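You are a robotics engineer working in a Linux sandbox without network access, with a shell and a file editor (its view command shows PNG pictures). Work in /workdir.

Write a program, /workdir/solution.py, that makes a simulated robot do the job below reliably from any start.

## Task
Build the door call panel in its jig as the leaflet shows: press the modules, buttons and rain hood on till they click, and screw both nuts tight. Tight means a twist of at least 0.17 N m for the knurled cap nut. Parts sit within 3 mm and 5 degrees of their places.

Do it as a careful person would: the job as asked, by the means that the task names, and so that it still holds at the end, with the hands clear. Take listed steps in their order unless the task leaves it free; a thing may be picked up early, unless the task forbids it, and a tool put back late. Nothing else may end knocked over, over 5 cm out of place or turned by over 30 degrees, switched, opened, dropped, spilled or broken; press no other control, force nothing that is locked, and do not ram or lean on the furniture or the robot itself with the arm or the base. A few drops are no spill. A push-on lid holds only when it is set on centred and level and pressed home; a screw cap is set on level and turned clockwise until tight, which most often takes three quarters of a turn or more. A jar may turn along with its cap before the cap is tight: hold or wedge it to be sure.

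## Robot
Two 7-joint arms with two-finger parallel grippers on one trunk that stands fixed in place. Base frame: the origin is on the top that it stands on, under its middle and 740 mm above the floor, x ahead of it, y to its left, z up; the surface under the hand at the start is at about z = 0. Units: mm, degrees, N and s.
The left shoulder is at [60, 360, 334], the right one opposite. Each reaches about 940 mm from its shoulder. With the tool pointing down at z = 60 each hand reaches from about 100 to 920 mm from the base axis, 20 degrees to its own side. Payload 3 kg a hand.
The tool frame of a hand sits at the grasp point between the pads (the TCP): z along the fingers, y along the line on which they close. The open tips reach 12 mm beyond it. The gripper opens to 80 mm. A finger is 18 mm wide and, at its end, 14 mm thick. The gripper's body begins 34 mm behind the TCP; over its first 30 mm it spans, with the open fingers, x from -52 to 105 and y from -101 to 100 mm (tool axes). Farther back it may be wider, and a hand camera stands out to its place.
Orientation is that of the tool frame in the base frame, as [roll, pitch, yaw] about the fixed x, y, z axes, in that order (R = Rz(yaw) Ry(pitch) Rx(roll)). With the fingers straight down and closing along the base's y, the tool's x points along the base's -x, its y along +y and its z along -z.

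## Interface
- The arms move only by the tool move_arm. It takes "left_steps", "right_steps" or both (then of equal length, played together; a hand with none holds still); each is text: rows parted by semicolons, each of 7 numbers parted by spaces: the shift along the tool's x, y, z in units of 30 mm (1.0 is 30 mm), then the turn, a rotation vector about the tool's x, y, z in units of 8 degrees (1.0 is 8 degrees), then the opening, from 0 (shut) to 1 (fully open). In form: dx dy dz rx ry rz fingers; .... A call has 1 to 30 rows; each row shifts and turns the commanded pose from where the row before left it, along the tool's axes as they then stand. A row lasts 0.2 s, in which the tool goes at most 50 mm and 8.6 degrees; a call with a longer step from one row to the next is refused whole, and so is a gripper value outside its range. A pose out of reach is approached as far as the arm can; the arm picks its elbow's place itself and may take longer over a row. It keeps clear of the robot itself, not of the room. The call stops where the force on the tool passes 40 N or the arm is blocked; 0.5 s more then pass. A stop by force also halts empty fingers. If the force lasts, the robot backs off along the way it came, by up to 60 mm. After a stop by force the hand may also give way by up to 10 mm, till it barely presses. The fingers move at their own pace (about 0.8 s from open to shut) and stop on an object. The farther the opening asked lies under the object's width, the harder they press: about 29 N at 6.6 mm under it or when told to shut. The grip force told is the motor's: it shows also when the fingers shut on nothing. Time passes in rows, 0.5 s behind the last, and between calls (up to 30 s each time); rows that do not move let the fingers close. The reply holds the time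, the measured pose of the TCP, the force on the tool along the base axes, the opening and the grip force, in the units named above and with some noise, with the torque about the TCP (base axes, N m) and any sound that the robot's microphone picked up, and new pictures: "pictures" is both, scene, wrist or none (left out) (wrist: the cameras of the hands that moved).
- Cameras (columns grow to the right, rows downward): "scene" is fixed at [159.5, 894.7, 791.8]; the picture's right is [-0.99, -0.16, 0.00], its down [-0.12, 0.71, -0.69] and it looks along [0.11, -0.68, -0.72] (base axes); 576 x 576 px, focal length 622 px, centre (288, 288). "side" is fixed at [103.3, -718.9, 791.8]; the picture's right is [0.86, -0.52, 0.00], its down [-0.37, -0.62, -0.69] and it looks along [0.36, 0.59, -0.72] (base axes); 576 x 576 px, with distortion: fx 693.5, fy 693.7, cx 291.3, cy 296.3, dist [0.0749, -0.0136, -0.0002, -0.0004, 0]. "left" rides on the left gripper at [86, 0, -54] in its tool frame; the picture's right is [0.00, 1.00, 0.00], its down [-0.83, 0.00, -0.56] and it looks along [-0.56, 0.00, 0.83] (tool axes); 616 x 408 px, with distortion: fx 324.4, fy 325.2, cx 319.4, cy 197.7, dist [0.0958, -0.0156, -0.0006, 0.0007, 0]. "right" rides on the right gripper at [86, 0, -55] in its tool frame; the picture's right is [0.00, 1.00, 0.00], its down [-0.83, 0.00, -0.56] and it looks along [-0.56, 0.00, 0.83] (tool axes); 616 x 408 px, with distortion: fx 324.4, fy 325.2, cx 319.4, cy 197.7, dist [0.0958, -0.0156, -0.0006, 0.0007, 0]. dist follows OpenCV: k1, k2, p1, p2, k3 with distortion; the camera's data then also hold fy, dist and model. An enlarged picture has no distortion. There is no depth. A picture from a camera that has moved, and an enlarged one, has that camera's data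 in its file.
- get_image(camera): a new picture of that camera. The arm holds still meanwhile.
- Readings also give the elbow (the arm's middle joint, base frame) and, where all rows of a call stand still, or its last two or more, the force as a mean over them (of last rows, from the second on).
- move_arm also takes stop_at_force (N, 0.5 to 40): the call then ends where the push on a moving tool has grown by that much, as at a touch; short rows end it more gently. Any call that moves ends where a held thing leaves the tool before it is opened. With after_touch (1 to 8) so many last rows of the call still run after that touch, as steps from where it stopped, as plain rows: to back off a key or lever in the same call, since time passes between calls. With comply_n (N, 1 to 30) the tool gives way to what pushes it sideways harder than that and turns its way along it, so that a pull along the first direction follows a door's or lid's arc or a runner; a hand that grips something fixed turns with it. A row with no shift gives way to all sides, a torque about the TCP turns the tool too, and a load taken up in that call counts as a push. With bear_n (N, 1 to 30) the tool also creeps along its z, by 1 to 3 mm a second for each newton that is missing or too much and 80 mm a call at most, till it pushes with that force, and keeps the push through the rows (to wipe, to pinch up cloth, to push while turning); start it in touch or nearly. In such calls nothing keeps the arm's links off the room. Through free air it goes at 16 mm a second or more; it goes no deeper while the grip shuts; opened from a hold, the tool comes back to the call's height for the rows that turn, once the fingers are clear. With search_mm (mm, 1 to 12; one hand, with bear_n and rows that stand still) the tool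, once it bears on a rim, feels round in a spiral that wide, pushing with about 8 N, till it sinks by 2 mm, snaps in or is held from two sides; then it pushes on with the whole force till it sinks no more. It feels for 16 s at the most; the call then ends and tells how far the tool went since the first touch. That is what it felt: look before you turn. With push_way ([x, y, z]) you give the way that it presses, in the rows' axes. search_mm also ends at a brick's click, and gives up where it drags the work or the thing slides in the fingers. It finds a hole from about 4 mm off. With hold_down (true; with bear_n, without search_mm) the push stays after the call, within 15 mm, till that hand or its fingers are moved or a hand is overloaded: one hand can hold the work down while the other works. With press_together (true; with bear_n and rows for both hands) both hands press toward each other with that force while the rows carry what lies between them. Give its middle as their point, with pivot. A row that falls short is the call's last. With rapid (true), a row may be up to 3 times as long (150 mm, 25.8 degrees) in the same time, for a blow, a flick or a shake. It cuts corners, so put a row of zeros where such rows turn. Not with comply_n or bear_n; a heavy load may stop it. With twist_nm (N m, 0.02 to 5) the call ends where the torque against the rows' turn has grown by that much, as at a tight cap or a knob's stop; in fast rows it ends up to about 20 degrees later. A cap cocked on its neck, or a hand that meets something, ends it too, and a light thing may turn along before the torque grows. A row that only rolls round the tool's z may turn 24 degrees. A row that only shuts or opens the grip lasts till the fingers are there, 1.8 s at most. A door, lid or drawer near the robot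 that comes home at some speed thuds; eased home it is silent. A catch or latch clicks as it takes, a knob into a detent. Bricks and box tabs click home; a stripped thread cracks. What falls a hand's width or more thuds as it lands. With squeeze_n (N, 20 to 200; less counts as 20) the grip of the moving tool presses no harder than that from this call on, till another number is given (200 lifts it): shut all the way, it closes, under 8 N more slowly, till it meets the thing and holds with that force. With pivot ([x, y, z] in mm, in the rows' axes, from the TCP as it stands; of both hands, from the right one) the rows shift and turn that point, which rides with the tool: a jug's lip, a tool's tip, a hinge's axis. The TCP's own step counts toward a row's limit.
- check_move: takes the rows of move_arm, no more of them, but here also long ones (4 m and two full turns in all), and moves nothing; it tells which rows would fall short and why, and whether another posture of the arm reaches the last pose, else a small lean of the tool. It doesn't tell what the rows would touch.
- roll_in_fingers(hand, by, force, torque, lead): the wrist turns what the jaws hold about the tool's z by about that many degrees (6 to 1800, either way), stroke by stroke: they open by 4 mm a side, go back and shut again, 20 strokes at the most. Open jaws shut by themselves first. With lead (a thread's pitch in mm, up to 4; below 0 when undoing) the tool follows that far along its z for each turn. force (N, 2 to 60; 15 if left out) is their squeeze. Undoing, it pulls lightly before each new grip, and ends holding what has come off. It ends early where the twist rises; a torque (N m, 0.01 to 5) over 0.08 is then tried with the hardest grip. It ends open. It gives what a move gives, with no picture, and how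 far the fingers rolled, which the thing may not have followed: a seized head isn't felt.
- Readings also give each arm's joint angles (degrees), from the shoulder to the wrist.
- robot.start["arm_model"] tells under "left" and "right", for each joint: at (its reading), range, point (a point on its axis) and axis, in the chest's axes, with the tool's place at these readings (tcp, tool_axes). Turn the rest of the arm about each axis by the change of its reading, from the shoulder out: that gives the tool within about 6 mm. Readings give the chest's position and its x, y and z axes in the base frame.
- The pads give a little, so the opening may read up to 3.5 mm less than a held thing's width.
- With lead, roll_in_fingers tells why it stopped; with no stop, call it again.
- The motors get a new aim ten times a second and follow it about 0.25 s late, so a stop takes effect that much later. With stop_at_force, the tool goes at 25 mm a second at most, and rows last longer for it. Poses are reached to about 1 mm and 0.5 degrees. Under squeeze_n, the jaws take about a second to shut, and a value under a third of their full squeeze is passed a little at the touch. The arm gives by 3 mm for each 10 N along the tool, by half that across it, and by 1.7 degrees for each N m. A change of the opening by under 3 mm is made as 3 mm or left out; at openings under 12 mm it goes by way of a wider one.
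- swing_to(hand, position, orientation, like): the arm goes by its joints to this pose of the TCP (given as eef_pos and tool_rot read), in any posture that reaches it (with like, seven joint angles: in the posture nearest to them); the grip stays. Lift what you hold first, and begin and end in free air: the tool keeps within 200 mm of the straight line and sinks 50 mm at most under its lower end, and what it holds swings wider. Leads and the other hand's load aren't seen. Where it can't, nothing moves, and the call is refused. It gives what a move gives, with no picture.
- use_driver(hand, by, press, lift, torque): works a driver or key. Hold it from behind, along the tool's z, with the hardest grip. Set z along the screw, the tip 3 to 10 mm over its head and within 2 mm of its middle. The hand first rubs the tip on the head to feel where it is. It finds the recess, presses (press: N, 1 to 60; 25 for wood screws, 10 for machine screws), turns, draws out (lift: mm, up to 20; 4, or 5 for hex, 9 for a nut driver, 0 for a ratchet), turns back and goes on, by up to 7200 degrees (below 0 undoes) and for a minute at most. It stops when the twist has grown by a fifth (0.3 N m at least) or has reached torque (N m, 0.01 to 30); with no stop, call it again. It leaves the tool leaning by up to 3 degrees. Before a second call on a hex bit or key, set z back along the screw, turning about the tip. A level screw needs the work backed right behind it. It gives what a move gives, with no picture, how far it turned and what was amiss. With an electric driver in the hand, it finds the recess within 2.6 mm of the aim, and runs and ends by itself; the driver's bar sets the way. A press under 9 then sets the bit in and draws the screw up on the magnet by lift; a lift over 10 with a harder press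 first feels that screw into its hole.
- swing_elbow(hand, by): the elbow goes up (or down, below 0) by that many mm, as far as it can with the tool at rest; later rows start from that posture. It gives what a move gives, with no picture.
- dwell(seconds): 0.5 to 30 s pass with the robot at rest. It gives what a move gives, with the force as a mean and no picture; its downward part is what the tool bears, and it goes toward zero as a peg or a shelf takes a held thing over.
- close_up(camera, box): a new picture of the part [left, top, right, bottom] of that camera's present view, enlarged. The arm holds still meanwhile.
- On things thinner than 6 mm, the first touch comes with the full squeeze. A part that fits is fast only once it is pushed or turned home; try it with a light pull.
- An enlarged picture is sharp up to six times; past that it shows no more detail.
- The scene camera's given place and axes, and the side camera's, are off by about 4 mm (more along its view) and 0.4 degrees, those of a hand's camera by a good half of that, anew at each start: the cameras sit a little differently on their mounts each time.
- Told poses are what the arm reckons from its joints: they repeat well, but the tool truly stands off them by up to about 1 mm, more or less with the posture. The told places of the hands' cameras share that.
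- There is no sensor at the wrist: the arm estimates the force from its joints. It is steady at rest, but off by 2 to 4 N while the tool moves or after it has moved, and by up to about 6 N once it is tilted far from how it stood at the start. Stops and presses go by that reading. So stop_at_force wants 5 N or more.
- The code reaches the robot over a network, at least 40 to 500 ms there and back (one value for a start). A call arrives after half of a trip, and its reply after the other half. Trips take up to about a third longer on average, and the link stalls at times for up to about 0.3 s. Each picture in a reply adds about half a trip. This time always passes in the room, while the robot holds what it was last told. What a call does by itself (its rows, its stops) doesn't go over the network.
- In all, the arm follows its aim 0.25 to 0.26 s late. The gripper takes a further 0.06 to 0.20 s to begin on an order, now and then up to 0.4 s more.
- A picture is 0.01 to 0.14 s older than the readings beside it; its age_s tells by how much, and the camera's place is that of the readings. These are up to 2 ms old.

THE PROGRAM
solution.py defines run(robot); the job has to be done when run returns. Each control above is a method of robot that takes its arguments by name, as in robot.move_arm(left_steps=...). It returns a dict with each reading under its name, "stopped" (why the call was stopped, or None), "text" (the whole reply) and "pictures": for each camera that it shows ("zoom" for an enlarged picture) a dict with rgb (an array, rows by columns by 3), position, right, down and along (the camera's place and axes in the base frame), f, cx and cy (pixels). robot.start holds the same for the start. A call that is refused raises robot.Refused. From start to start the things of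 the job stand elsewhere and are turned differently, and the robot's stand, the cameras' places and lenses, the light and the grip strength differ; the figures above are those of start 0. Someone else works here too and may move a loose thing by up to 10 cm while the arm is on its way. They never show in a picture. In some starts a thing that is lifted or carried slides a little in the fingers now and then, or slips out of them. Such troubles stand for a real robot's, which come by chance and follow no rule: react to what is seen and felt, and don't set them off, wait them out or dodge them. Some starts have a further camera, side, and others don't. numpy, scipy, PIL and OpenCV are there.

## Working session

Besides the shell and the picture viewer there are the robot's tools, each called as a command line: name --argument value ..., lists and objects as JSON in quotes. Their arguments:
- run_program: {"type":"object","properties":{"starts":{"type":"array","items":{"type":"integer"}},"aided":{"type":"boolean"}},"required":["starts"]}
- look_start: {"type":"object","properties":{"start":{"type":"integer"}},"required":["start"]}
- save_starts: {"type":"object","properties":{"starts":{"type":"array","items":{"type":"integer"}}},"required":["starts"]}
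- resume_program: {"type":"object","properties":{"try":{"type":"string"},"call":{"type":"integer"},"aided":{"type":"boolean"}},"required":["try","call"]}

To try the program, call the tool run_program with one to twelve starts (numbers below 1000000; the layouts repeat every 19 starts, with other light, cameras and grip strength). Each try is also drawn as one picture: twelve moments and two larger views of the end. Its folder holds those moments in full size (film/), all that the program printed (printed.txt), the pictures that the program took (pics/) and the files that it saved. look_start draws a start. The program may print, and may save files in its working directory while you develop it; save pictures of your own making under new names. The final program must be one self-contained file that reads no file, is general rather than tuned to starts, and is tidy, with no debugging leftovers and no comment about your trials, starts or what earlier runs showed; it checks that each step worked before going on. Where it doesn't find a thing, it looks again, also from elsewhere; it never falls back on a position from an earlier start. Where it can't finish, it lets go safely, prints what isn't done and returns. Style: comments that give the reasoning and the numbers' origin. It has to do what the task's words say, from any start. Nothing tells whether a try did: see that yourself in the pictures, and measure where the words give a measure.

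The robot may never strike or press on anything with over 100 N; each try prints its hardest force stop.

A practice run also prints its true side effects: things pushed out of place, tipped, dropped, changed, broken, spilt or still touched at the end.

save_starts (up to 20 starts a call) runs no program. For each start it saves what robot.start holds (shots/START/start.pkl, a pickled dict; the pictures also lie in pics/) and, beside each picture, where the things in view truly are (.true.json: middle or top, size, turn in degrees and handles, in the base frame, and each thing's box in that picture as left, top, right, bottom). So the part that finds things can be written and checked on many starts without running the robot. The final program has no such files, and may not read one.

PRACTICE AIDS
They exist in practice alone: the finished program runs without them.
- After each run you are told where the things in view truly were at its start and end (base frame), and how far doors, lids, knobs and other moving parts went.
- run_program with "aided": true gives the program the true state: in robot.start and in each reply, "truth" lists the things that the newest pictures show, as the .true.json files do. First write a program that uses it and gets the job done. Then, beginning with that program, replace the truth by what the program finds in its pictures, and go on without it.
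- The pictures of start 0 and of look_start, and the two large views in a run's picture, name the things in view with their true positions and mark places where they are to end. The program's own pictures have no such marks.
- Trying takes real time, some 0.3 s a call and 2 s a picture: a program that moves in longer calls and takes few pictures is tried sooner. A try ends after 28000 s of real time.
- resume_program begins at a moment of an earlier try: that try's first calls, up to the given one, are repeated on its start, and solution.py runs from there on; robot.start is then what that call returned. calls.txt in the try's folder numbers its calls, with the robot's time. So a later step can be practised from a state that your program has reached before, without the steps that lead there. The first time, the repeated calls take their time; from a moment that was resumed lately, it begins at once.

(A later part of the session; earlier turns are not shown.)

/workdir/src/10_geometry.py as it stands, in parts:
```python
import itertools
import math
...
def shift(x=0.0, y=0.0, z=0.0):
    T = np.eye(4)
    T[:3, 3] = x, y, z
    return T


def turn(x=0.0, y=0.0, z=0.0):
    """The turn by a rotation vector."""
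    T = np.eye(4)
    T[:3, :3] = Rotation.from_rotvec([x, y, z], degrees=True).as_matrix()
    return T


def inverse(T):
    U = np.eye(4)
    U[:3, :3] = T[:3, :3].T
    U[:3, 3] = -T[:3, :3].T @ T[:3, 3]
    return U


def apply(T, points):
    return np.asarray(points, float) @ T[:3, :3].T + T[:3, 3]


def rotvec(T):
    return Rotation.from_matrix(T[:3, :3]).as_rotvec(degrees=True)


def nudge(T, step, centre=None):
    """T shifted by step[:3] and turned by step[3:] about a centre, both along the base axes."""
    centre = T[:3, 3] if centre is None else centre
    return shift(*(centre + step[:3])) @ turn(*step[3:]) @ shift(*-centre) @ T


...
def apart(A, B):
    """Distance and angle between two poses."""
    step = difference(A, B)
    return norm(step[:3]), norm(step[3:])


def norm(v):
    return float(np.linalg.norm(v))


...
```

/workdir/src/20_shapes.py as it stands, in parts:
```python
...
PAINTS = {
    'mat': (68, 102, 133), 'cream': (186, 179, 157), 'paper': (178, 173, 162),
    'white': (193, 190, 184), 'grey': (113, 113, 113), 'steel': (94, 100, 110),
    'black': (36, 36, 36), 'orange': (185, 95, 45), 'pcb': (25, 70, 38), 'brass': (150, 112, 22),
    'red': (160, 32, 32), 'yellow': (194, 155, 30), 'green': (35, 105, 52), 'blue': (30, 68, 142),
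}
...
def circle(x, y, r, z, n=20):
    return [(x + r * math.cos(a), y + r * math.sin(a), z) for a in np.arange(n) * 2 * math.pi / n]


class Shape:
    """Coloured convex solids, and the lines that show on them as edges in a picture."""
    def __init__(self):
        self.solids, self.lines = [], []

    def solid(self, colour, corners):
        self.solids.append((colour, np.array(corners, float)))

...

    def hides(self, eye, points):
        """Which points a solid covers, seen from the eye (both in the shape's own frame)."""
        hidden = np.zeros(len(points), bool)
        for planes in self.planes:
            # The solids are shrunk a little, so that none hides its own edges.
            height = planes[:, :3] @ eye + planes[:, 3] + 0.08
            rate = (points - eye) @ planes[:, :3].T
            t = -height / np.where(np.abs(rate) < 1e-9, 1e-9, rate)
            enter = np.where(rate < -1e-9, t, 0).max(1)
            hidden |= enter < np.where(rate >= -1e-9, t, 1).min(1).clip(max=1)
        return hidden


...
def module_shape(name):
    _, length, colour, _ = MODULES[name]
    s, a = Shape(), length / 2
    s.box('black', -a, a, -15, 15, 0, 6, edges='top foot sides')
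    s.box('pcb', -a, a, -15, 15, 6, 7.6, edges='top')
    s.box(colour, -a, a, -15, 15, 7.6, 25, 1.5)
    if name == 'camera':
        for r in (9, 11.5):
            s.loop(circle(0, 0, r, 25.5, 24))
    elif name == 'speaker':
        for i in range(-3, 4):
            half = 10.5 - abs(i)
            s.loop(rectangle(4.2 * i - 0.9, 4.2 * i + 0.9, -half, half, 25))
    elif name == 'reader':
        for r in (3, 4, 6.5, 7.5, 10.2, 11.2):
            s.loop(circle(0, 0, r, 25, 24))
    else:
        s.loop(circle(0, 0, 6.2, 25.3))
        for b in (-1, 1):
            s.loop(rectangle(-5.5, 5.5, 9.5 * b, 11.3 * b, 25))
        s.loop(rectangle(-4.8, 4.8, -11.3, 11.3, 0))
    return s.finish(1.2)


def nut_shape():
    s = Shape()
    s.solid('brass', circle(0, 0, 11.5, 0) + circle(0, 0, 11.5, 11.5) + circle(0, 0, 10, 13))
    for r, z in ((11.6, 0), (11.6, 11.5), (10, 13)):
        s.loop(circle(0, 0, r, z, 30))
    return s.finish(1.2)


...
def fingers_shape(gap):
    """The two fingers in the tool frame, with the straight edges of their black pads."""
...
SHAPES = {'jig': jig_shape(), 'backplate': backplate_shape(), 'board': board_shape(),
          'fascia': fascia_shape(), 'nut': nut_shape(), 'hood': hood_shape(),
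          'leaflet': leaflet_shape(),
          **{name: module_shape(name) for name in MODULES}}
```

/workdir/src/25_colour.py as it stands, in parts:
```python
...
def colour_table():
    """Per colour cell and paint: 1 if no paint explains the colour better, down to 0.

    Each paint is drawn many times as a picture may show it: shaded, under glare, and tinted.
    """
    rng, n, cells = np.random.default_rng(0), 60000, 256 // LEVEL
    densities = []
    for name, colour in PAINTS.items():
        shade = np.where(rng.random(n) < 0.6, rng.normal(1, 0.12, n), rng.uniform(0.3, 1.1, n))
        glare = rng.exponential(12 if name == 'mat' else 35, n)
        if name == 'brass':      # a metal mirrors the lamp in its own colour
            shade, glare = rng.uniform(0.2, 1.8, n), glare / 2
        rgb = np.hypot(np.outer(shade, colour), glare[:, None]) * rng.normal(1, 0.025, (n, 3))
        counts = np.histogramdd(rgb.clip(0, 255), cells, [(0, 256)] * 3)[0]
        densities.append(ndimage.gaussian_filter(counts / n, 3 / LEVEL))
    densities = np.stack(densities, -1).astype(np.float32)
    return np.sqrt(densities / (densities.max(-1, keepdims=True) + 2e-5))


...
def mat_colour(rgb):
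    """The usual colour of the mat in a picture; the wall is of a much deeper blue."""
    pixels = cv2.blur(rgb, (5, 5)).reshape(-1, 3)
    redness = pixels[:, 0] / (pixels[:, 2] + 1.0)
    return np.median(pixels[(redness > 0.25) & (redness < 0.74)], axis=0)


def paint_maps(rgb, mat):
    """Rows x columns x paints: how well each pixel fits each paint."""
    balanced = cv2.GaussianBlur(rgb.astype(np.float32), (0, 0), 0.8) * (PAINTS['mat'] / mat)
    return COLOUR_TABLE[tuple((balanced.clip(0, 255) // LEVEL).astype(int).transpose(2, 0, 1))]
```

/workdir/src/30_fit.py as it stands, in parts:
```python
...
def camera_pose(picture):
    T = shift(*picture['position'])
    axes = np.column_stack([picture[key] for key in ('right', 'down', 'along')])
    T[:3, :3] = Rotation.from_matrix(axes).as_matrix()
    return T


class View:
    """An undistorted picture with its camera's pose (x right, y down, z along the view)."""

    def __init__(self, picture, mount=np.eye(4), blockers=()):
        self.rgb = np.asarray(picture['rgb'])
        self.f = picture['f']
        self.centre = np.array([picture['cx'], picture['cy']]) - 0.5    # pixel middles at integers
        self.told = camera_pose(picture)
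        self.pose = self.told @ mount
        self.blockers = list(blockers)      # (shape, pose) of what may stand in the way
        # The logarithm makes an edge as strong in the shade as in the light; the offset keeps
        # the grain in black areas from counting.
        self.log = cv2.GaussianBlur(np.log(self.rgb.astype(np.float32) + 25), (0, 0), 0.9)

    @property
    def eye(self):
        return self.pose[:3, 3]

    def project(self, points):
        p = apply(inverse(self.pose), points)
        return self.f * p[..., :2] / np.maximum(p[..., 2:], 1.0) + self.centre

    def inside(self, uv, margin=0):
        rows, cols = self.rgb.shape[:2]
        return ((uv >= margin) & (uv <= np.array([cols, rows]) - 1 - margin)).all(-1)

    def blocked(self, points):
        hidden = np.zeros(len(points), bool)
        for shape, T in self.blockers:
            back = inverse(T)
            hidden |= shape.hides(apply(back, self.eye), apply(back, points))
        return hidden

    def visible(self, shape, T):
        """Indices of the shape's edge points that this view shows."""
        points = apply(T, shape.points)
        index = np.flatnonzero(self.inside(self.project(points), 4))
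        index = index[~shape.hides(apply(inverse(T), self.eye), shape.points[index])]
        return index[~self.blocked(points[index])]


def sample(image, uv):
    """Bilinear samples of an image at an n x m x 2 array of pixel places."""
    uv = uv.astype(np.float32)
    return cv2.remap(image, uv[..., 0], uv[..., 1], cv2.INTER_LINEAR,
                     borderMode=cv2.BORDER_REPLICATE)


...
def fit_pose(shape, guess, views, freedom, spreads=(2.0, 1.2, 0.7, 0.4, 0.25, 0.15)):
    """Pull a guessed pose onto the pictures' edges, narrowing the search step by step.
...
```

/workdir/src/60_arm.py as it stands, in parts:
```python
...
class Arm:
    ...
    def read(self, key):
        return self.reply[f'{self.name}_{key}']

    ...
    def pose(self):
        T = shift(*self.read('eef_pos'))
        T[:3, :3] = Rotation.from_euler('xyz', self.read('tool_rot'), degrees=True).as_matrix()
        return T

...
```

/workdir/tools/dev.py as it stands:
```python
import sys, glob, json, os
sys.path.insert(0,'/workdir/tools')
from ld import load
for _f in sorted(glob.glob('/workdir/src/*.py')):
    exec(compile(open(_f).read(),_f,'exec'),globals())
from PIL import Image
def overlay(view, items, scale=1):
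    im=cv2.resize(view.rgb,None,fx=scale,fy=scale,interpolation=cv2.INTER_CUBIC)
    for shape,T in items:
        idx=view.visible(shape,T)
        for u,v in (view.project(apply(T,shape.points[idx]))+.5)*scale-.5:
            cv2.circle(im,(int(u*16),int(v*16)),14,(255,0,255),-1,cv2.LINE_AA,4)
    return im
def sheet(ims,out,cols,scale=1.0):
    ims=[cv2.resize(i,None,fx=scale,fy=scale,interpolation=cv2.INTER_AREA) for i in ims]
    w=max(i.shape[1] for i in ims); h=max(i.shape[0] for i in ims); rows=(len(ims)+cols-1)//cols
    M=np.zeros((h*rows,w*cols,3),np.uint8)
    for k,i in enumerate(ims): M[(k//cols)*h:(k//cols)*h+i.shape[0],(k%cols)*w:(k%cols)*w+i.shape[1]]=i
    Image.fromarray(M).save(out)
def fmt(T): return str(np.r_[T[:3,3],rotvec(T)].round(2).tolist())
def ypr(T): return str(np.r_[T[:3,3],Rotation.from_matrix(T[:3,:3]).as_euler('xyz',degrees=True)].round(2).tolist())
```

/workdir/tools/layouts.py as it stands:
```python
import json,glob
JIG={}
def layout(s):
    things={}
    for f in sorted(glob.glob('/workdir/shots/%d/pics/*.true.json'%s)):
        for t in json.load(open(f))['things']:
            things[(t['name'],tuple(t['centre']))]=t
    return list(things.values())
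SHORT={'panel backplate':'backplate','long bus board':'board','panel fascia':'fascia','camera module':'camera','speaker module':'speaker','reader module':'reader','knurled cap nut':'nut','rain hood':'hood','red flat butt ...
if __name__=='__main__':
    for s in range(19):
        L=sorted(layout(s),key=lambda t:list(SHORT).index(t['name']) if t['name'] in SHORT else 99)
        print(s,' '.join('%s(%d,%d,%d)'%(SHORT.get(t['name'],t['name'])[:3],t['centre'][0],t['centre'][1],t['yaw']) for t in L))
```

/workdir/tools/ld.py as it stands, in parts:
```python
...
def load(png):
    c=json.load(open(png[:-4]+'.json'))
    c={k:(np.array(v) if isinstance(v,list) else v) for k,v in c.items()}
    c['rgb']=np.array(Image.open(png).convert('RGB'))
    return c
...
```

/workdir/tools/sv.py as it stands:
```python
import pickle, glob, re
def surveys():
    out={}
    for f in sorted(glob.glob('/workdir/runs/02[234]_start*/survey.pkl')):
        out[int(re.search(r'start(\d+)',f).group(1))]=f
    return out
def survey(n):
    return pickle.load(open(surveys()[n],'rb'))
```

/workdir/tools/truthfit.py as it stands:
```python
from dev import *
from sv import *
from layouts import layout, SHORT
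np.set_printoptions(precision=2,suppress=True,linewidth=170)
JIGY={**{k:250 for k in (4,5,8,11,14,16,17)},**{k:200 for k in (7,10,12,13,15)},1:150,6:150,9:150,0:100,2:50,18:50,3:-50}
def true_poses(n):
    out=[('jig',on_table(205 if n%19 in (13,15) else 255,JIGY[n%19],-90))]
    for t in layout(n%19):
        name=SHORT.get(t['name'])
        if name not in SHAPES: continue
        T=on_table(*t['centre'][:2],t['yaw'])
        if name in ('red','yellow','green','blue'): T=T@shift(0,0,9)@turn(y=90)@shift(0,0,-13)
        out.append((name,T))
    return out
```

View /workdir/view/a.png

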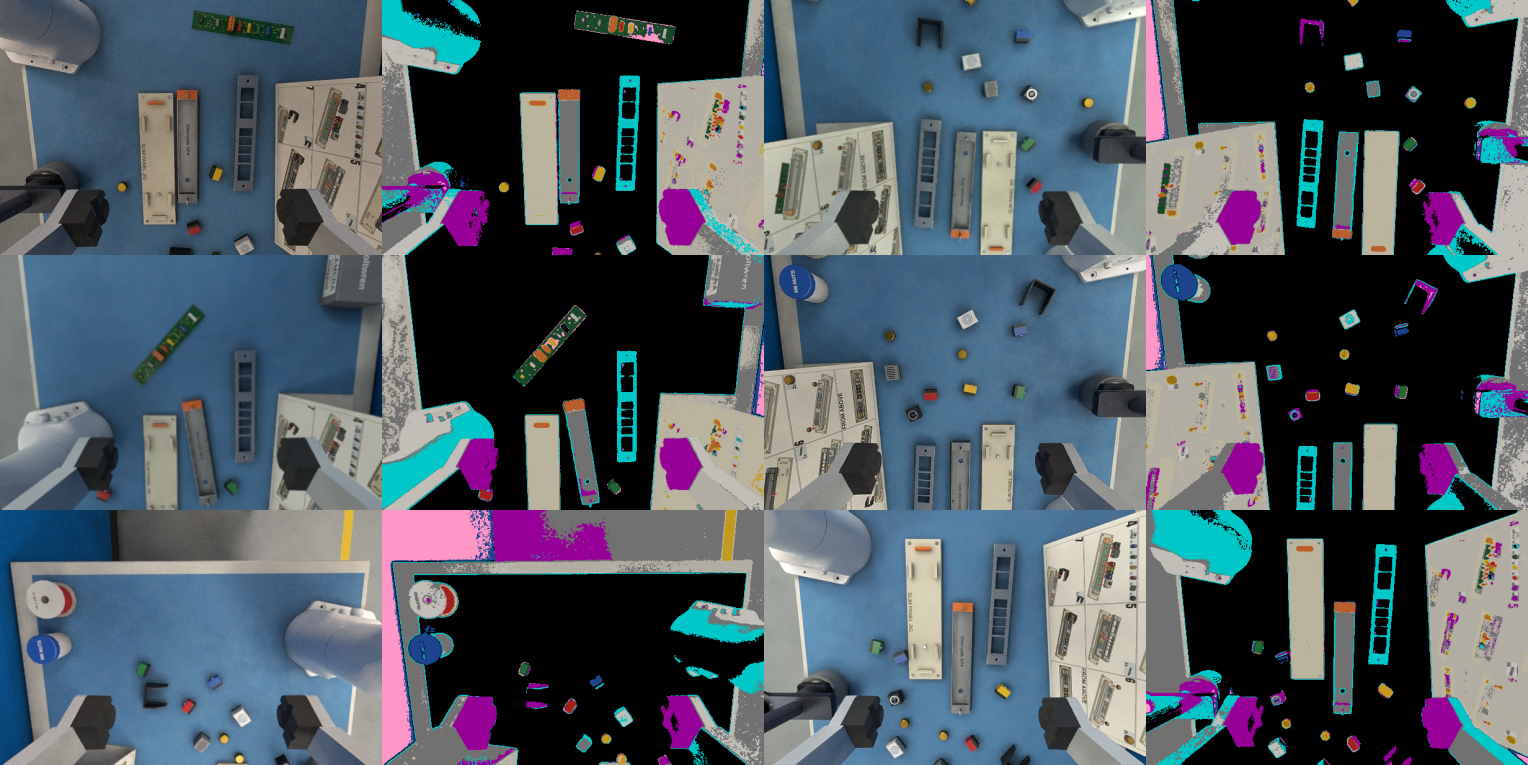

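```bash
cd /workdir && python3 - <<'EOF'
p='src/25_colour.py'; s=open(p).read()
s=s.replace('''        shade = np.where(rng.random(n) < 0.6, rng.normal(1, 0.12, n), rng.uniform(0.3, 1.1, n))
        glare = rng.exponential(12 if name == 'mat' else 35, n)
''','''        darkest, gloss = (0.5, 12) if name == 'mat' else (0.3, 35)     # the mat is level and dull
        shade = np.where(rng.random(n) < 0.6, rng.normal(1, 0.12, n), rng.uniform(darkest, 1.1, n))
        glare = rng.exponential(gloss, n)
''')
open(p,'w').write(s)
p='src/30_fit.py'; s=open(p).read()
a=s.index('class View:'); b=s.index('def sample(image')
s=s[:a]+'''class View:
    """An undistorted picture with its camera's pose (x right, y down, z along the view)."""

    def __init__(self, picture, mount=np.eye(4), mat=None):
        self.rgb = np.asarray(picture['rgb'])
        self.f = picture['f']
        self.centre = np.array([picture['cx'], picture['cy']]) - 0.5    # pixel middles at integers
        self.told = camera_pose(picture)
        self.pose = self.told @ mount
        self.mat = mat_colour(self.rgb) if mat is None else mat
        self.blockers = []      # (shape, pose) of what is known to stand in the picture
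        # The logarithm makes an edge as strong in the shade as in the light; the offset keeps
        # the grain in black areas from counting.
        self.log = cv2.GaussianBlur(np.log(self.rgb.astype(np.float32) + 25), (0, 0), 0.8)

    @functools.cached_property
    def paints(self):
        return paint_maps(self.rgb, self.mat)

    @property
    def eye(self):
        return self.pose[:3, 3]

    def project(self, points):
        p = apply(inverse(self.pose), points)
        return self.f * p[..., :2] / np.maximum(p[..., 2:], 1.0) + self.centre

    def ground(self, uv, z=0.0):
        """Where the rays through some pixels meet a level plane."""
        rays = np.c_[(uv - self.centre) / self.f, np.ones(len(uv))] @ self.pose[:3, :3].T
        return self.eye + rays * (z - self.eye[2]) / np.minimum(rays[:, 2:], -0.05)

    def inside(self, uv, margin=0):
        rows, cols = self.rgb.shape[:2]
        return ((uv >= margin) & (uv <= np.array([cols, rows]) - 1 - margin)).all(-1)

    def covered(self, items, grow=1):
        """The pixels that some (shape, pose) take up."""
        mask = np.zeros(self.rgb.shape[:2], np.uint8)
        for shape, T in items:
            for _, corners in shape.solids:
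                uv = self.project(apply(T, corners)).clip(-9000, 9000).round().astype(np.int32)
                cv2.fillConvexPoly(mask, cv2.convexHull(uv), 1)
        return cv2.dilate(mask, None, iterations=grow) > 0

    def visible(self, shape, T):
        """Indices of the shape's edge points that this view shows."""
        points = apply(T, shape.points)
        index = np.flatnonzero(self.inside(self.project(points), 4))
        for other, U in [(shape, T), *self.blockers]:
            back = inverse(U)
            index = index[~other.hides(apply(back, self.eye), apply(back, points[index]))]
        return index


'''+s[b:]
open(p,'w').write(s)
p='src/10_geometry.py'; s=open(p).read()
s=s.replace('import itertools','import functools\nimport itertools')
open(p,'w').write(s)
p='src/20_shapes.py'; s=open(p).read()
s=s.replace('''        self.solids, self.lines = [], []
''','''        self.solids, self.lines = [], []
        self.symmetries = [np.eye(4)]
''')
s=s.replace('''    s, a = Shape(), length / 2
''','''    s, a = Shape(), length / 2
    s.symmetries.append(turn(z=180))
''')
s=s.replace('''    s.solid('brass', circle(0, 0, 11.5, 0) + circle(0, 0, 11.5, 11.5) + circle(0, 0, 10, 13))
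''','''    s.symmetries = [turn(z=a) for a in range(0, 360, 30)]
    s.solid('brass', circle(0, 0, 11.5, 0) + circle(0, 0, 11.5, 11.5) + circle(0, 0, 10, 13))
''')
s=s.replace('''    def hides(self, eye, points):''','''    @functools.cached_property
    def rests(self):
        """The ways to lie on the table, upright first, each with the middle over the origin."""
        rests = []
        for R in (np.eye(4), turn(y=90), turn(y=-90), turn(x=90), turn(x=-90), turn(x=180)):
            if not any(np.allclose((R @ S)[2], T[2] * [1, 1, 1, 0])
                       for S in self.symmetries for T in rests):
                x, y, _ = apply(R, self.middle)
                rests.append(shift(-x, -y, -apply(R, self.corners)[:, 2].min()) @ R)
        return rests

    def hides(self, eye, points):''')
open(p,'w').write(s)
EOF
cat > src/35_search.py <<'EOF'


# ---------------------------------------------------------------------------------------------
# Searching a picture for a shape
# ---------------------------------------------------------------------------------------------

def paint_template(shape, rest, rim=True):
    """Sample points of a resting shape: rows of place, normal and paint, in its own frame.

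    A rim of mat round the shape keeps it from matching inside something larger.
    """
    rows = np.c_[shape.skin, shape.normals, shape.paints][shape.normals @ rest[2, :3] > -0.5]
    # Small patches of another paint tell the ends apart, so they get more than their share.
    groups = [rows[rows[:, 6] == paint] for paint in np.unique(rows[:, 6])]
    rows = [group[:int(2.5 * len(group) ** 0.5)] for group in groups]
    if rim:
        corners = apply(rest, shape.corners)
        (a, b, _), height = corners.max(0) + 6, corners[:, 2].max()
        for t in np.linspace(-0.85, 0.85, 8):
            for x, y in ((1, t), (-1, t), (t, 1), (t, -1)):
                # With this normal the point faces the eye unless the shape stands before it.
                normal = np.array([int(x) * min(height, 25), int(y) * min(height, 25), 6])
                rows.append([np.r_[apply(inverse(rest), (a * x, b * y, 0)),
                                   normal @ rest[:3, :3] / 12, 0]])
    return np.vstack(rows).astype(np.float32)


def paint_scores(view, maps, template, poses):
    """For each pose, the share of the template's points that show in their paint."""
    lens = np.array([[view.f, 0, view.centre[0] + 1.5], [0, view.f, view.centre[1] + 1.5], [0, 0, 1]])
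    places = np.c_[template[:, :3], np.ones(len(template), np.float32)].T
    rows, cols, _ = maps.shape
    scores = []
    for T in np.array_split(poses, len(poses) // 2000 + 1):
        p = (lens @ (inverse(view.pose) @ T)[:, :3]).astype(np.float32).reshape(-1, 4) @ places
        depth = np.maximum(p[2::3], 1)
        u = (p[0::3] / depth).clip(0, cols - 1).astype(np.int32)
        v = (p[1::3] / depth).clip(0, rows - 1).astype(np.int32)
        sight = np.einsum('nij,ni->nj', T[:, :3, :3], view.eye - T[:, :3, 3]).astype(np.float32)
        facing = np.maximum(sight @ template[:, 3:6].T, 0)
        fits = maps.ravel()[(v * cols + u) * len(PAINTS) + template[:, 6].astype(np.int32)]
        scores.append((fits * facing).sum(1) / (facing.sum(1) + 1e-6))
    return np.concatenate(scores)


def open_maps(view, known):
    """The paint maps with a border; it and what is known already speak neither way."""
    maps = np.where(view.covered(known)[..., None], 0.3, view.paints)
    return np.pad(maps, ((1, 1), (1, 1), (0, 0)), constant_values=0.3)


def level_steps(steps):
    """Poses from rows of x, y and yaw."""
    T = np.tile(np.eye(4), (len(steps), 1, 1))
    c, s = np.cos(np.radians(steps[:, 2])), np.sin(np.radians(steps[:, 2]))
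    T[:, 0, 0], T[:, 0, 1], T[:, 1, 0], T[:, 1, 1], T[:, :2, 3] = c, -s, s, c, steps[:, :2]
    return T


def paint_search(view, maps, shape, rest, spots, pitch, count, rim=True):
    """The best few (score, pose) of a resting shape over spots that lie `pitch` apart."""
    template = paint_template(shape, rest, rim)
    reach = np.linalg.norm(apply(rest, shape.corners)[:, :2], axis=1).max()
    twist = min(30, math.degrees(1.5 * pitch / reach))
    turns = len(shape.symmetries) if abs(rest[2, 2]) > 0.9 else 1
    yaws = np.arange(0, 360 / turns, twist)
    steps = np.c_[np.repeat(spots[:, :2], len(yaws), 0), np.tile(yaws, len(spots))]

    def rate(steps):
        return paint_scores(view, maps, template, level_steps(steps) @ rest)

    def distinct(steps, scores, count):
        kept = []
        while len(kept) < count and scores.max(initial=0) > 0:
            kept.append(scores.argmax())
            off = steps - steps[kept[-1]]
            turned = np.abs((off[:, 2] * turns + 180) % 360 - 180) / turns
            scores = np.where((np.hypot(*off[:, :2].T) < reach / 2) & (turned < 35), 0, scores)
        return kept

    steps = steps[distinct(steps, rate(steps), 3 * count)]
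    if not len(steps):
        return []
    around = np.array(list(itertools.product((0, -1, 1), repeat=3))) * [pitch, pitch, twist]
    for scale in (0.7, 0.5, 0.3, 0.15):
        tried = steps[:, None] + scale * around
        scores = rate(tried.reshape(-1, 3)).reshape(len(steps), -1)
        steps, scores = tried[np.arange(len(steps)), scores.argmax(1)], scores.max(1)
    return [(scores[i], level_steps(steps)[i] @ rest) for i in distinct(steps, scores, count)]


LYING = [6, 6, 0.5, 0.1, 0.1, 10]      # how far a thing on the table may be off a guess


def confirm(view, maps, shape, guess, rest, rim=True):
    """Fit a guess to the edges; gives (score, pose), where paint and edges must both agree."""
    pixel = norm(guess[:3, 3] - view.eye) / view.f
    spreads = [s for s in (2.5, 1.5, 0.9, 0.5, 0.25) if s > 0.45 * pixel] or [2.5]
    T, support = fit_pose(shape, guess, [view], LYING, spreads)
    paint = paint_scores(view, maps, paint_template(shape, rest, rim), T[None])[0]
    return paint * (1 + support) / 2, T


def bare_spots(view, maps, pitch, z):
    """A grid of the places at a height that show near something other than the mat."""
    spots = np.mgrid[-60:760:pitch, -720:900:pitch, z:z + 1].reshape(3, -1).T.astype(float)
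    uv = view.project(spots)
    spots, uv = spots[view.inside(uv)], uv[view.inside(uv)].round().astype(int)
    foreign = cv2.morphologyEx(np.uint8(maps[1:-1, 1:-1, 0] < 0.29), cv2.MORPH_OPEN, np.ones((2, 2)))
    # The middle of the hood and of the fascia's windows is open, some 20 mm from a wall.
    near = cv2.distanceTransform(1 - foreign, cv2.DIST_L2, 3)[uv[:, 1], uv[:, 0]]
    return spots[near * np.linalg.norm(spots - view.eye, axis=1) / view.f < 20]
EOF
cat > /tmp/a.py <<'EOF'
import sys,time; sys.path.insert(0,'/workdir/tools')
from truthfit import *
F=fingers_shape(80)
for n in list(surveys())[:int(sys.argv[1])]:
    d=survey(n); tp=dict(true_poses(n)); t0=time.time(); res={}
    for i,p in enumerate(d['views']):
        v=View(p); v.blockers=[(F,p['tool'])]; maps=open_maps(v,v.blockers); spots=bare_spots(v,maps,10,10)
        for k in ('jig','backplate','board','fascia'):
            s=SHAPES[k]; c=paint_search(v,maps,s,s.rests[0],spots,10,4)
            res.setdefault(k,[]).extend([(*confirm(v,maps,s,T,s.rests[0]),sc,i) for sc,T in c if sc>.5])
    line='%d %.1fs'%(n,time.time()-t0)
    for k,r in res.items():
        r.sort(key=lambda e:-e[0]); good=[e for e in r if apart(e[1],tp[k])[0]<8 and apart(e[1],tp[k])[1]<3]; bad=[e for e in r if not any(e is g for g in good)]
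        line+=' | %s %s vs %s'%(k[:3],'%.2f(%.2f) %.1f'%(good[0][0],good[0][2],apart(good[0][1],tp[k])[0]) if good else 'NONE','%.2f %d/%d'%(bad[0][0],*apart(bad[0][1],tp[k])) if bad else '-')
    print(line)
EOF
python3 /tmp/a.py 19
```

```text
1007 8.0s | jig 0.78(0.91) 3.0 vs 0.73 2/179 | bac 0.69(0.91) 2.5 vs 0.49 35/179 | boa 0.61(0.70) 2.2 vs - | fas 0.89(0.96) 3.0 vs 0.75 3/179
1008 7.3s | jig 0.75(0.88) 0.7 vs 0.70 1/179 | bac 0.62(0.89) 1.3 vs 0.51 23/179 | boa 0.55(0.67) 1.0 vs - | fas 0.81(0.94) 0.9 vs 0.66 2/179
1009 7.4s | jig 0.79(0.94) 6.1 vs 0.72 6/179 | bac 0.72(0.93) 4.1 vs 0.51 23/179 | boa 0.66(0.75) 5.0 vs 0.38 7/179 | fas 0.84(0.94) 5.0 vs 0.62 5/179
1010 8.4s | jig 0.80(0.92) 2.1 vs 0.73 0/179 | bac 0.67(0.86) 2.4 vs 0.48 23/179 | boa 0.60(0.68) 0.8 vs 0.38 1/179 | fas 0.85(0.94) 1.2 vs 0.68 3/179
1011 7.9s | jig 0.78(0.94) 2.9 vs 0.72 2/179 | bac 0.66(0.89) 1.5 vs 0.52 3/179 | boa 0.57(0.67) 1.4 vs 0.38 1/179 | fas 0.84(0.93) 2.4 vs 0.68 2/179
1012 7.5s | jig 0.80(0.95) 2.3 vs 0.72 2/179 | bac 0.67(0.92) 2.9 vs 0.51 2/179 | boa 0.55(0.65) 1.5 vs - | fas 0.83(0.97) 2.0 vs 0.68 2/179
1013 7.3s | jig 0.84(0.96) 1.0 vs 0.77 0/179 | bac 0.67(0.90) 0.7 vs 0.49 22/179 | boa 0.67(0.76) 2.2 vs 0.42 0/179 | fas 0.85(0.94) 2.1 vs 0.67 3/179
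1014 7.6s | jig 0.83(0.95) 5.0 vs 0.76 5/179 | bac 0.69(0.91) 5.0 vs 0.50 39/179 | boa 0.68(0.78) 6.8 vs 0.44 3/179 | fas 0.88(0.95) 5.0 vs 0.71 5/179
1015 7.5s | jig 0.80(0.94) 2.1 vs 0.75 1/179 | bac 0.65(0.90) 1.8 vs 0.52 23/179 | boa 0.60(0.68) 1.2 vs - | fas 0.85(0.93) 1.6 vs 0.69 1/179
1016 7.6s | jig 0.81(0.94) 4.9 vs 0.74 4/179 | bac 0.68(0.92) 2.7 vs 0.53 21/179 | boa 0.59(0.69) 6.0 vs - | fas 0.88(0.97) 1.6 vs 0.72 1/179
1017 7.9s | jig 0.78(0.94) 6.1 vs 0.72 5/179 | bac 0.66(0.91) 2.2 vs 0.50 20/179 | boa 0.63(0.72) 4.2 vs 0.37 5/179 | fas 0.88(0.95) 6.2 vs 0.71 6/179
1018 7.9s | jig 0.79(0.94) 4.0 vs 0.73 3/179 | bac 0.67(0.89) 1.5 vs 0.54 1/179 | boa 0.61(0.72) 2.1 vs 0.38 3/179 | fas 0.86(0.96) 1.9 vs 0.69 6/179
1019 7.4s | jig 0.81(0.94) 3.4 vs 0.71 4/179 | bac 0.63(0.88) 2.3 vs 0.48 25/179 | boa 0.63(0.71) 2.8 vs - | fas 0.84(0.93) 4.4 vs 0.60 7/179
1020 8.3s | jig 0.81(0.95) 1.9 vs 0.74 2/179 | bac 0.74(0.91) 2.7 vs 0.56 25/179 | boa 0.64(0.74) 1.2 vs 0.39 39/179 | fas 0.74(0.81) 4.0 vs 0.53 94/179
1021 8.4s | jig 0.77(0.94) 3.5 vs 0.73 2/179 | bac 0.64(0.88) 1.3 vs 0.53 3/179 | boa 0.63(0.73) 1.6 vs 0.38 4/179 | fas 0.83(0.94) 2.5 vs 0.66 4/179
1022 8.5s | jig 0.82(0.95) 3.8 vs 0.70 2/179 | bac 0.69(0.92) 4.6 vs 0.53 3/179 | boa 0.64(0.74) 3.4 vs 0.38 5/179 | fas 0.86(0.94) 3.8 vs 0.62 9/179
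1023 8.3s | jig 0.82(0.95) 2.9 vs 0.76 3/179 | bac 0.64(0.89) 2.6 vs 0.50 34/179 | boa 0.65(0.74) 3.4 vs 0.40 0/179 | fas 0.85(0.96) 2.3 vs 0.68 2/179
1024 8.3s | jig 0.76(0.92) 3.7 vs 0.71 3/179 | bac 0.66(0.92) 4.4 vs 0.49 23/179 | boa 0.62(0.71) 2.3 vs 0.41 4/179 | fas 0.82(0.94) 2.4 vs 0.60 14/179
1025 7.4s | jig 0.79(0.94) 2.2 vs 0.72 2/179 | bac 0.66(0.91) 3.3 vs 0.45 8/179 | boa 0.66(0.73) 2.3 vs 0.38 2/179 | fas 0.82(0.92) 2.9 vs 0.63 3/179
```

```bash
cd /workdir && sed -i 's/rows = \[group\[:int(2.5 \* len(group) \*\* 0.5)\] for group in groups\]/rows = [group[:min(90, int(2.5 * len(group) ** 0.5))] for group in groups]/' src/35_search.py && cat >> src/35_search.py <<'EOF'


def fit_mount(view, tool, gap):
    """How a hand's camera truly sits, from where its own fingertips show in a picture."""
    fingers = fingers_shape(gap)
    # Mounts are off by 1.5 mm across the view and 2.5 mm along it, but by only 0.2 degrees.
    starts = [nudge(tool, np.r_[view.told[:3, :3] @ step, 0, 0, 0])
              for step in itertools.product((-2, 2), (-2, 2), (-4, 0, 4))]
    fits = [fit_pose(fingers, start, [view], [3, 3, 3, 0.2, 0.2, 0.2], (1.2, 0.7, 0.4, 0.2))
            for start in starts]
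    seen, support = max(fits, key=lambda fit: fit[1])
    return inverse(view.told) @ tool @ inverse(seen) @ view.pose, support
EOF
cat > /tmp/a.py <<'EOF'
import sys,time; sys.path.insert(0,'/workdir/tools')
from truthfit import *
import pickle
M={}
for n in surveys():
    d=survey(n); t0=time.time(); line=str(n)
    for i,p in enumerate(d['views']):
        m,sup=fit_mount(View(p),p['tool'],p['opening']); M[n,i]=m
        line+=' %s %.2f'%(np.r_[m[:3,3],rotvec(m)].round(1).tolist() if i%2==0 else (m[:3,3]-M[n,i-1][:3,3]).round(1).tolist(),sup)
    print(line,'%.1f'%(time.time()-t0))
pickle.dump(M,open('/tmp/mounts.pkl','wb'))
EOF
python3 /tmp/a.py
```

```text
1007 [-1.0, -1.5, 1.0, 0.0, 0.0, 0.1] 0.90 [0.2, 0.4, -0.7] 0.89 [-0.5, 0.7, -2.0, 0.0, -0.0, -0.1] 0.88 [0.4, 0.1, -0.0] 0.87 0.3
1008 [-0.7, 0.3, -4.1, -0.0, 0.1, 0.1] 0.79 [-0.3, 0.0, -0.0] 0.87 [1.2, -0.4, 2.7, 0.0, -0.0, -0.0] 0.91 [0.4, 0.1, 0.3] 0.92 0.3
1009 [2.5, -0.8, 6.0, 0.0, 0.0, 0.1] 0.94 [0.1, -0.4, -0.5] 0.94 [-0.9, -0.2, 2.8, 0.0, -0.1, -0.3] 0.93 [0.2, -0.0, -0.1] 0.91 0.3
1010 [-0.6, 0.6, 2.2, 0.0, 0.0, 0.1] 0.91 [-0.2, -0.0, -0.3] 0.95 [0.1, 1.5, -1.7, 0.0, -0.0, -0.1] 0.94 [-0.5, -0.4, -0.3] 0.88 0.3
1011 [1.1, -0.1, -4.6, 0.0, 0.1, 0.2] 0.89 [-0.1, -0.2, 0.4] 0.93 [-0.1, 3.6, 0.5, 0.0, 0.0, 0.0] 0.93 [-0.1, -0.4, 0.2] 0.93 0.4
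1012 [-0.7, 0.5, -0.3, 0.0, -0.0, -0.0] 0.80 [0.4, -0.7, -0.5] 0.81 [2.8, 0.9, 0.4, 0.0, 0.0, 0.0] 0.88 [0.2, 0.0, -0.2] 0.87 0.3
1013 [-0.4, -0.0, 1.1, 0.0, 0.1, 0.2] 0.89 [0.1, -0.2, -0.5] 0.93 [-2.3, 0.5, 6.0, 0.0, -0.0, -0.1] 0.95 [-0.8, -0.0, -0.3] 0.87 0.4
1014 [0.5, 4.0, -0.1, -0.0, 0.1, 0.2] 0.93 [-0.5, -0.1, 0.5] 0.91 [0.8, -1.7, 0.3, 0.0, -0.0, -0.1] 0.95 [-0.7, 0.1, 0.4] 0.89 0.4
1015 [-1.6, 0.2, -1.0, 0.0, 0.0, 0.1] 0.94 [-0.1, -0.4, 0.3] 0.92 [-0.7, -0.2, 1.4, 0.0, -0.0, -0.0] 0.86 [-0.1, -0.1, -0.4] 0.86 0.3
1016 [-2.5, 2.6, 3.6, 0.0, 0.0, -0.0] 0.86 [0.2, -0.1, -0.1] 0.87 [2.6, -2.4, 2.1, 0.0, -0.1, -0.3] 0.87 [0.2, -0.7, -0.4] 0.84 0.4
1017 [-0.1, -2.1, -2.2, 0.0, -0.1, -0.2] 0.89 [0.1, -0.4, -0.4] 0.89 [-0.7, -1.9, 1.0, 0.0, -0.1, -0.3] 0.81 [0.6, -0.3, 0.2] 0.87 0.3
1018 [0.0, -2.0, -2.2, 0.0, 0.1, 0.2] 0.87 [-0.3, 0.3, -0.2] 0.88 [2.3, 0.1, 4.5, 0.0, 0.0, 0.0] 0.90 [-0.4, -0.2, -0.2] 0.90 0.4
1019 [1.6, -0.7, 2.8, 0.0, 0.0, 0.1] 0.86 [-0.8, -0.0, -0.8] 0.91 [-0.8, 0.5, 2.2, 0.0, -0.0, -0.1] 0.90 [0.1, 0.2, 0.2] 0.88 0.4
1020 [-0.2, 0.3, -1.0, 0.0, 0.0, 0.0] 0.94 [-0.0, -0.2, 0.2] 0.95 [1.9, 0.0, 1.4, 0.0, -0.0, -0.1] 0.92 [-0.2, -0.3, 0.1] 0.95 0.3
1021 [0.3, 2.0, -4.6, 0.0, 0.0, 0.1] 0.86 [-0.1, -0.5, -0.0] 0.90 [1.8, -4.8, -2.4, 0.0, -0.0, -0.1] 0.95 [0.3, 0.3, -0.1] 0.92 0.3
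1022 [-1.0, -1.1, 0.9, 0.0, -0.0, -0.0] 0.86 [0.3, -0.3, -0.0] 0.91 [0.6, 1.4, -1.5, -0.0, -0.0, -0.1] 0.90 [0.3, -0.0, 0.1] 0.87 0.3
1023 [-1.7, 2.4, 1.8, 0.0, 0.0, 0.0] 0.93 [0.1, -0.6, -0.1] 0.93 [3.8, -0.0, 1.0, 0.0, 0.1, 0.2] 0.91 [0.1, -0.2, 0.1] 0.93 0.3
1024 [-2.2, -1.4, -1.7, 0.0, 0.0, 0.1] 0.89 [0.5, -0.1, -0.2] 0.95 [0.1, -0.6, 1.1, 0.0, 0.1, 0.3] 0.89 [0.8, 0.0, 0.3] 0.90 0.3
1025 [-0.3, -1.6, -5.5, 0.0, 0.1, 0.1] 0.89 [0.2, 0.4, 0.4] 0.95 [0.5, 0.8, 4.6, 0.0, 0.1, 0.2] 0.84 [0.1, -0.1, -0.1] 0.82 0.3
```

```bash
cd /workdir && cat >> tools/sv.py <<'EOF'
def survey(n):
    """with each picture's tool pose taken from its own camera reading"""
    import dev
    d=pickle.load(open(surveys()[n],'rb'))
    cam={f['arm']:dev.inverse(f['tool'])@dev.camera_pose(f) for f in d['fingers']}
    for v in d['views']:
        for p in [v]+v['zooms']: p['tool']=dev.camera_pose(p)@dev.inverse(cam[p['arm']])
    return d
EOF
python3 /tmp/a.py | cut -c1-150
```

```text
1007 [-1.1, -1.7, 0.4, 0.0, 0.0, 0.0] 0.90 [-0.0, -0.0, -0.0] 0.92 [-0.2, 1.0, -1.9, 0.0, 0.0, 0.0] 0.88 [0.0, -0.1, -0.0] 0.87 0.4
1008 [-0.4, 0.1, -3.8, -0.0, 0.0, 0.0] 0.80 [0.0, -0.0, -0.1] 0.87 [1.3, 0.2, 2.7, 0.0, 0.0, 0.1] 0.91 [0.0, -0.0, -0.0] 0.92 0.3
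1009 [2.7, -1.1, 5.5, 0.0, 0.1, 0.2] 0.92 [0.0, -0.0, -0.0] 0.94 [-0.7, -0.1, 2.6, 0.0, -0.1, -0.2] 0.93 [-0.0, -0.0, -0.0] 0.91 0.3
1010 [-0.8, 0.7, 1.9, 0.0, 0.1, 0.2] 0.90 [0.0, -0.0, -0.0] 0.95 [-0.4, 1.1, -2.0, 0.0, -0.0, -0.1] 0.95 [0.0, -0.0, 0.0] 0.88 0.3
1011 [1.1, -0.3, -4.1, 0.0, 0.0, 0.1] 0.91 [-0.0, -0.0, -0.0] 0.93 [-0.2, 2.8, 0.9, 0.0, 0.1, 0.2] 0.92 [-0.0, -0.0, -0.0] 0.93 0.3
1012 [-0.5, -0.3, -0.4, 0.0, -0.0, -0.1] 0.80 [0.0, -0.1, -0.1] 0.81 [3.0, 0.9, 0.4, 0.0, -0.0, -0.0] 0.88 [0.0, -0.0, -0.0] 0.87 0.3
1013 [-0.2, -0.2, 0.6, 0.0, 0.1, 0.2] 0.89 [0.0, -0.0, -0.1] 0.93 [-3.0, 0.3, 5.7, 0.0, -0.1, -0.2] 0.93 [0.0, -0.0, 0.0] 0.87 0.3
1014 [0.0, 4.0, 0.4, -0.0, 0.0, 0.1] 0.94 [-0.0, -0.0, -0.0] 0.91 [0.1, -1.6, 0.7, 0.0, -0.0, -0.1] 0.95 [-0.0, -0.0, -0.0] 0.89 0.3
1015 [-1.5, 0.1, -0.8, 0.0, 0.0, 0.0] 0.94 [-0.0, -0.0, -0.0] 0.92 [-0.7, -0.2, 0.7, 0.0, -0.0, -0.1] 0.86 [-0.0, -0.0, 0.0] 0.86 0.3
1016 [-2.2, 2.8, 3.3, 0.0, -0.0, -0.1] 0.85 [-0.0, -0.0, -0.0] 0.87 [2.8, -3.1, 1.9, 0.0, -0.1, -0.2] 0.89 [0.0, -0.1, -0.0] 0.84 0.3
1017 [0.1, -1.9, -2.5, 0.0, -0.1, -0.3] 0.87 [-0.0, -0.0, -0.0] 0.90 [-0.2, -2.3, 1.5, 0.0, 0.0, 0.0] 0.86 [0.0, -0.0, -0.1] 0.87 0.3
1018 [-0.2, -1.4, -2.2, 0.0, 0.1, 0.2] 0.88 [0.0, -0.0, -0.1] 0.89 [1.3, -0.2, 4.5, 0.0, 0.0, 0.1] 0.90 [0.0, -0.1, -0.0] 0.90 0.3
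1019 [1.0, -0.7, 2.2, 0.0, 0.0, 0.1] 0.88 [0.0, 0.0, -0.0] 0.92 [-0.6, 0.4, 2.1, 0.0, -0.0, -0.1] 0.89 [0.0, -0.0, -0.0] 0.88 0.3
1020 [-0.3, 0.2, -0.6, 0.0, -0.0, -0.0] 0.94 [-0.0, 0.0, -0.0] 0.94 [1.7, -0.3, 1.4, 0.0, 0.0, -0.0] 0.93 [-0.0, 0.0, 0.0] 0.95 0.3
1021 [0.4, 1.7, -4.5, 0.0, 0.0, -0.0] 0.87 [0.0, 0.0, -0.0] 0.90 [1.7, -4.9, -2.7, 0.0, -0.0, -0.1] 0.95 [-0.0, 0.0, 0.0] 0.91 0.3
1022 [-0.7, -1.2, 0.9, 0.0, -0.0, -0.1] 0.86 [0.0, -0.0, -0.1] 0.91 [0.6, 1.0, -1.4, 0.0, -0.0, -0.1] 0.90 [-0.0, -0.1, -0.0] 0.87 0.4
1023 [-1.4, 1.9, 1.9, 0.0, -0.0, -0.1] 0.92 [-0.0, -0.0, -0.1] 0.93 [3.7, -0.5, 0.9, 0.0, 0.0, 0.1] 0.93 [0.0, -0.0, 0.0] 0.93 0.3
1024 [-1.7, -1.3, -1.9, -0.0, 0.0, 0.1] 0.89 [0.0, 0.0, -0.1] 0.95 [-0.0, -1.2, 0.8, 0.0, 0.1, 0.2] 0.92 [0.0, -0.1, 0.0] 0.90 0.3
1025 [-0.2, -1.7, -5.2, 0.0, 0.1, 0.1] 0.89 [-0.0, 0.0, -0.0] 0.95 [0.6, 0.6, 4.5, 0.0, 0.1, 0.2] 0.85 [-0.0, -0.1, 0.0] 0.82 0.3
```

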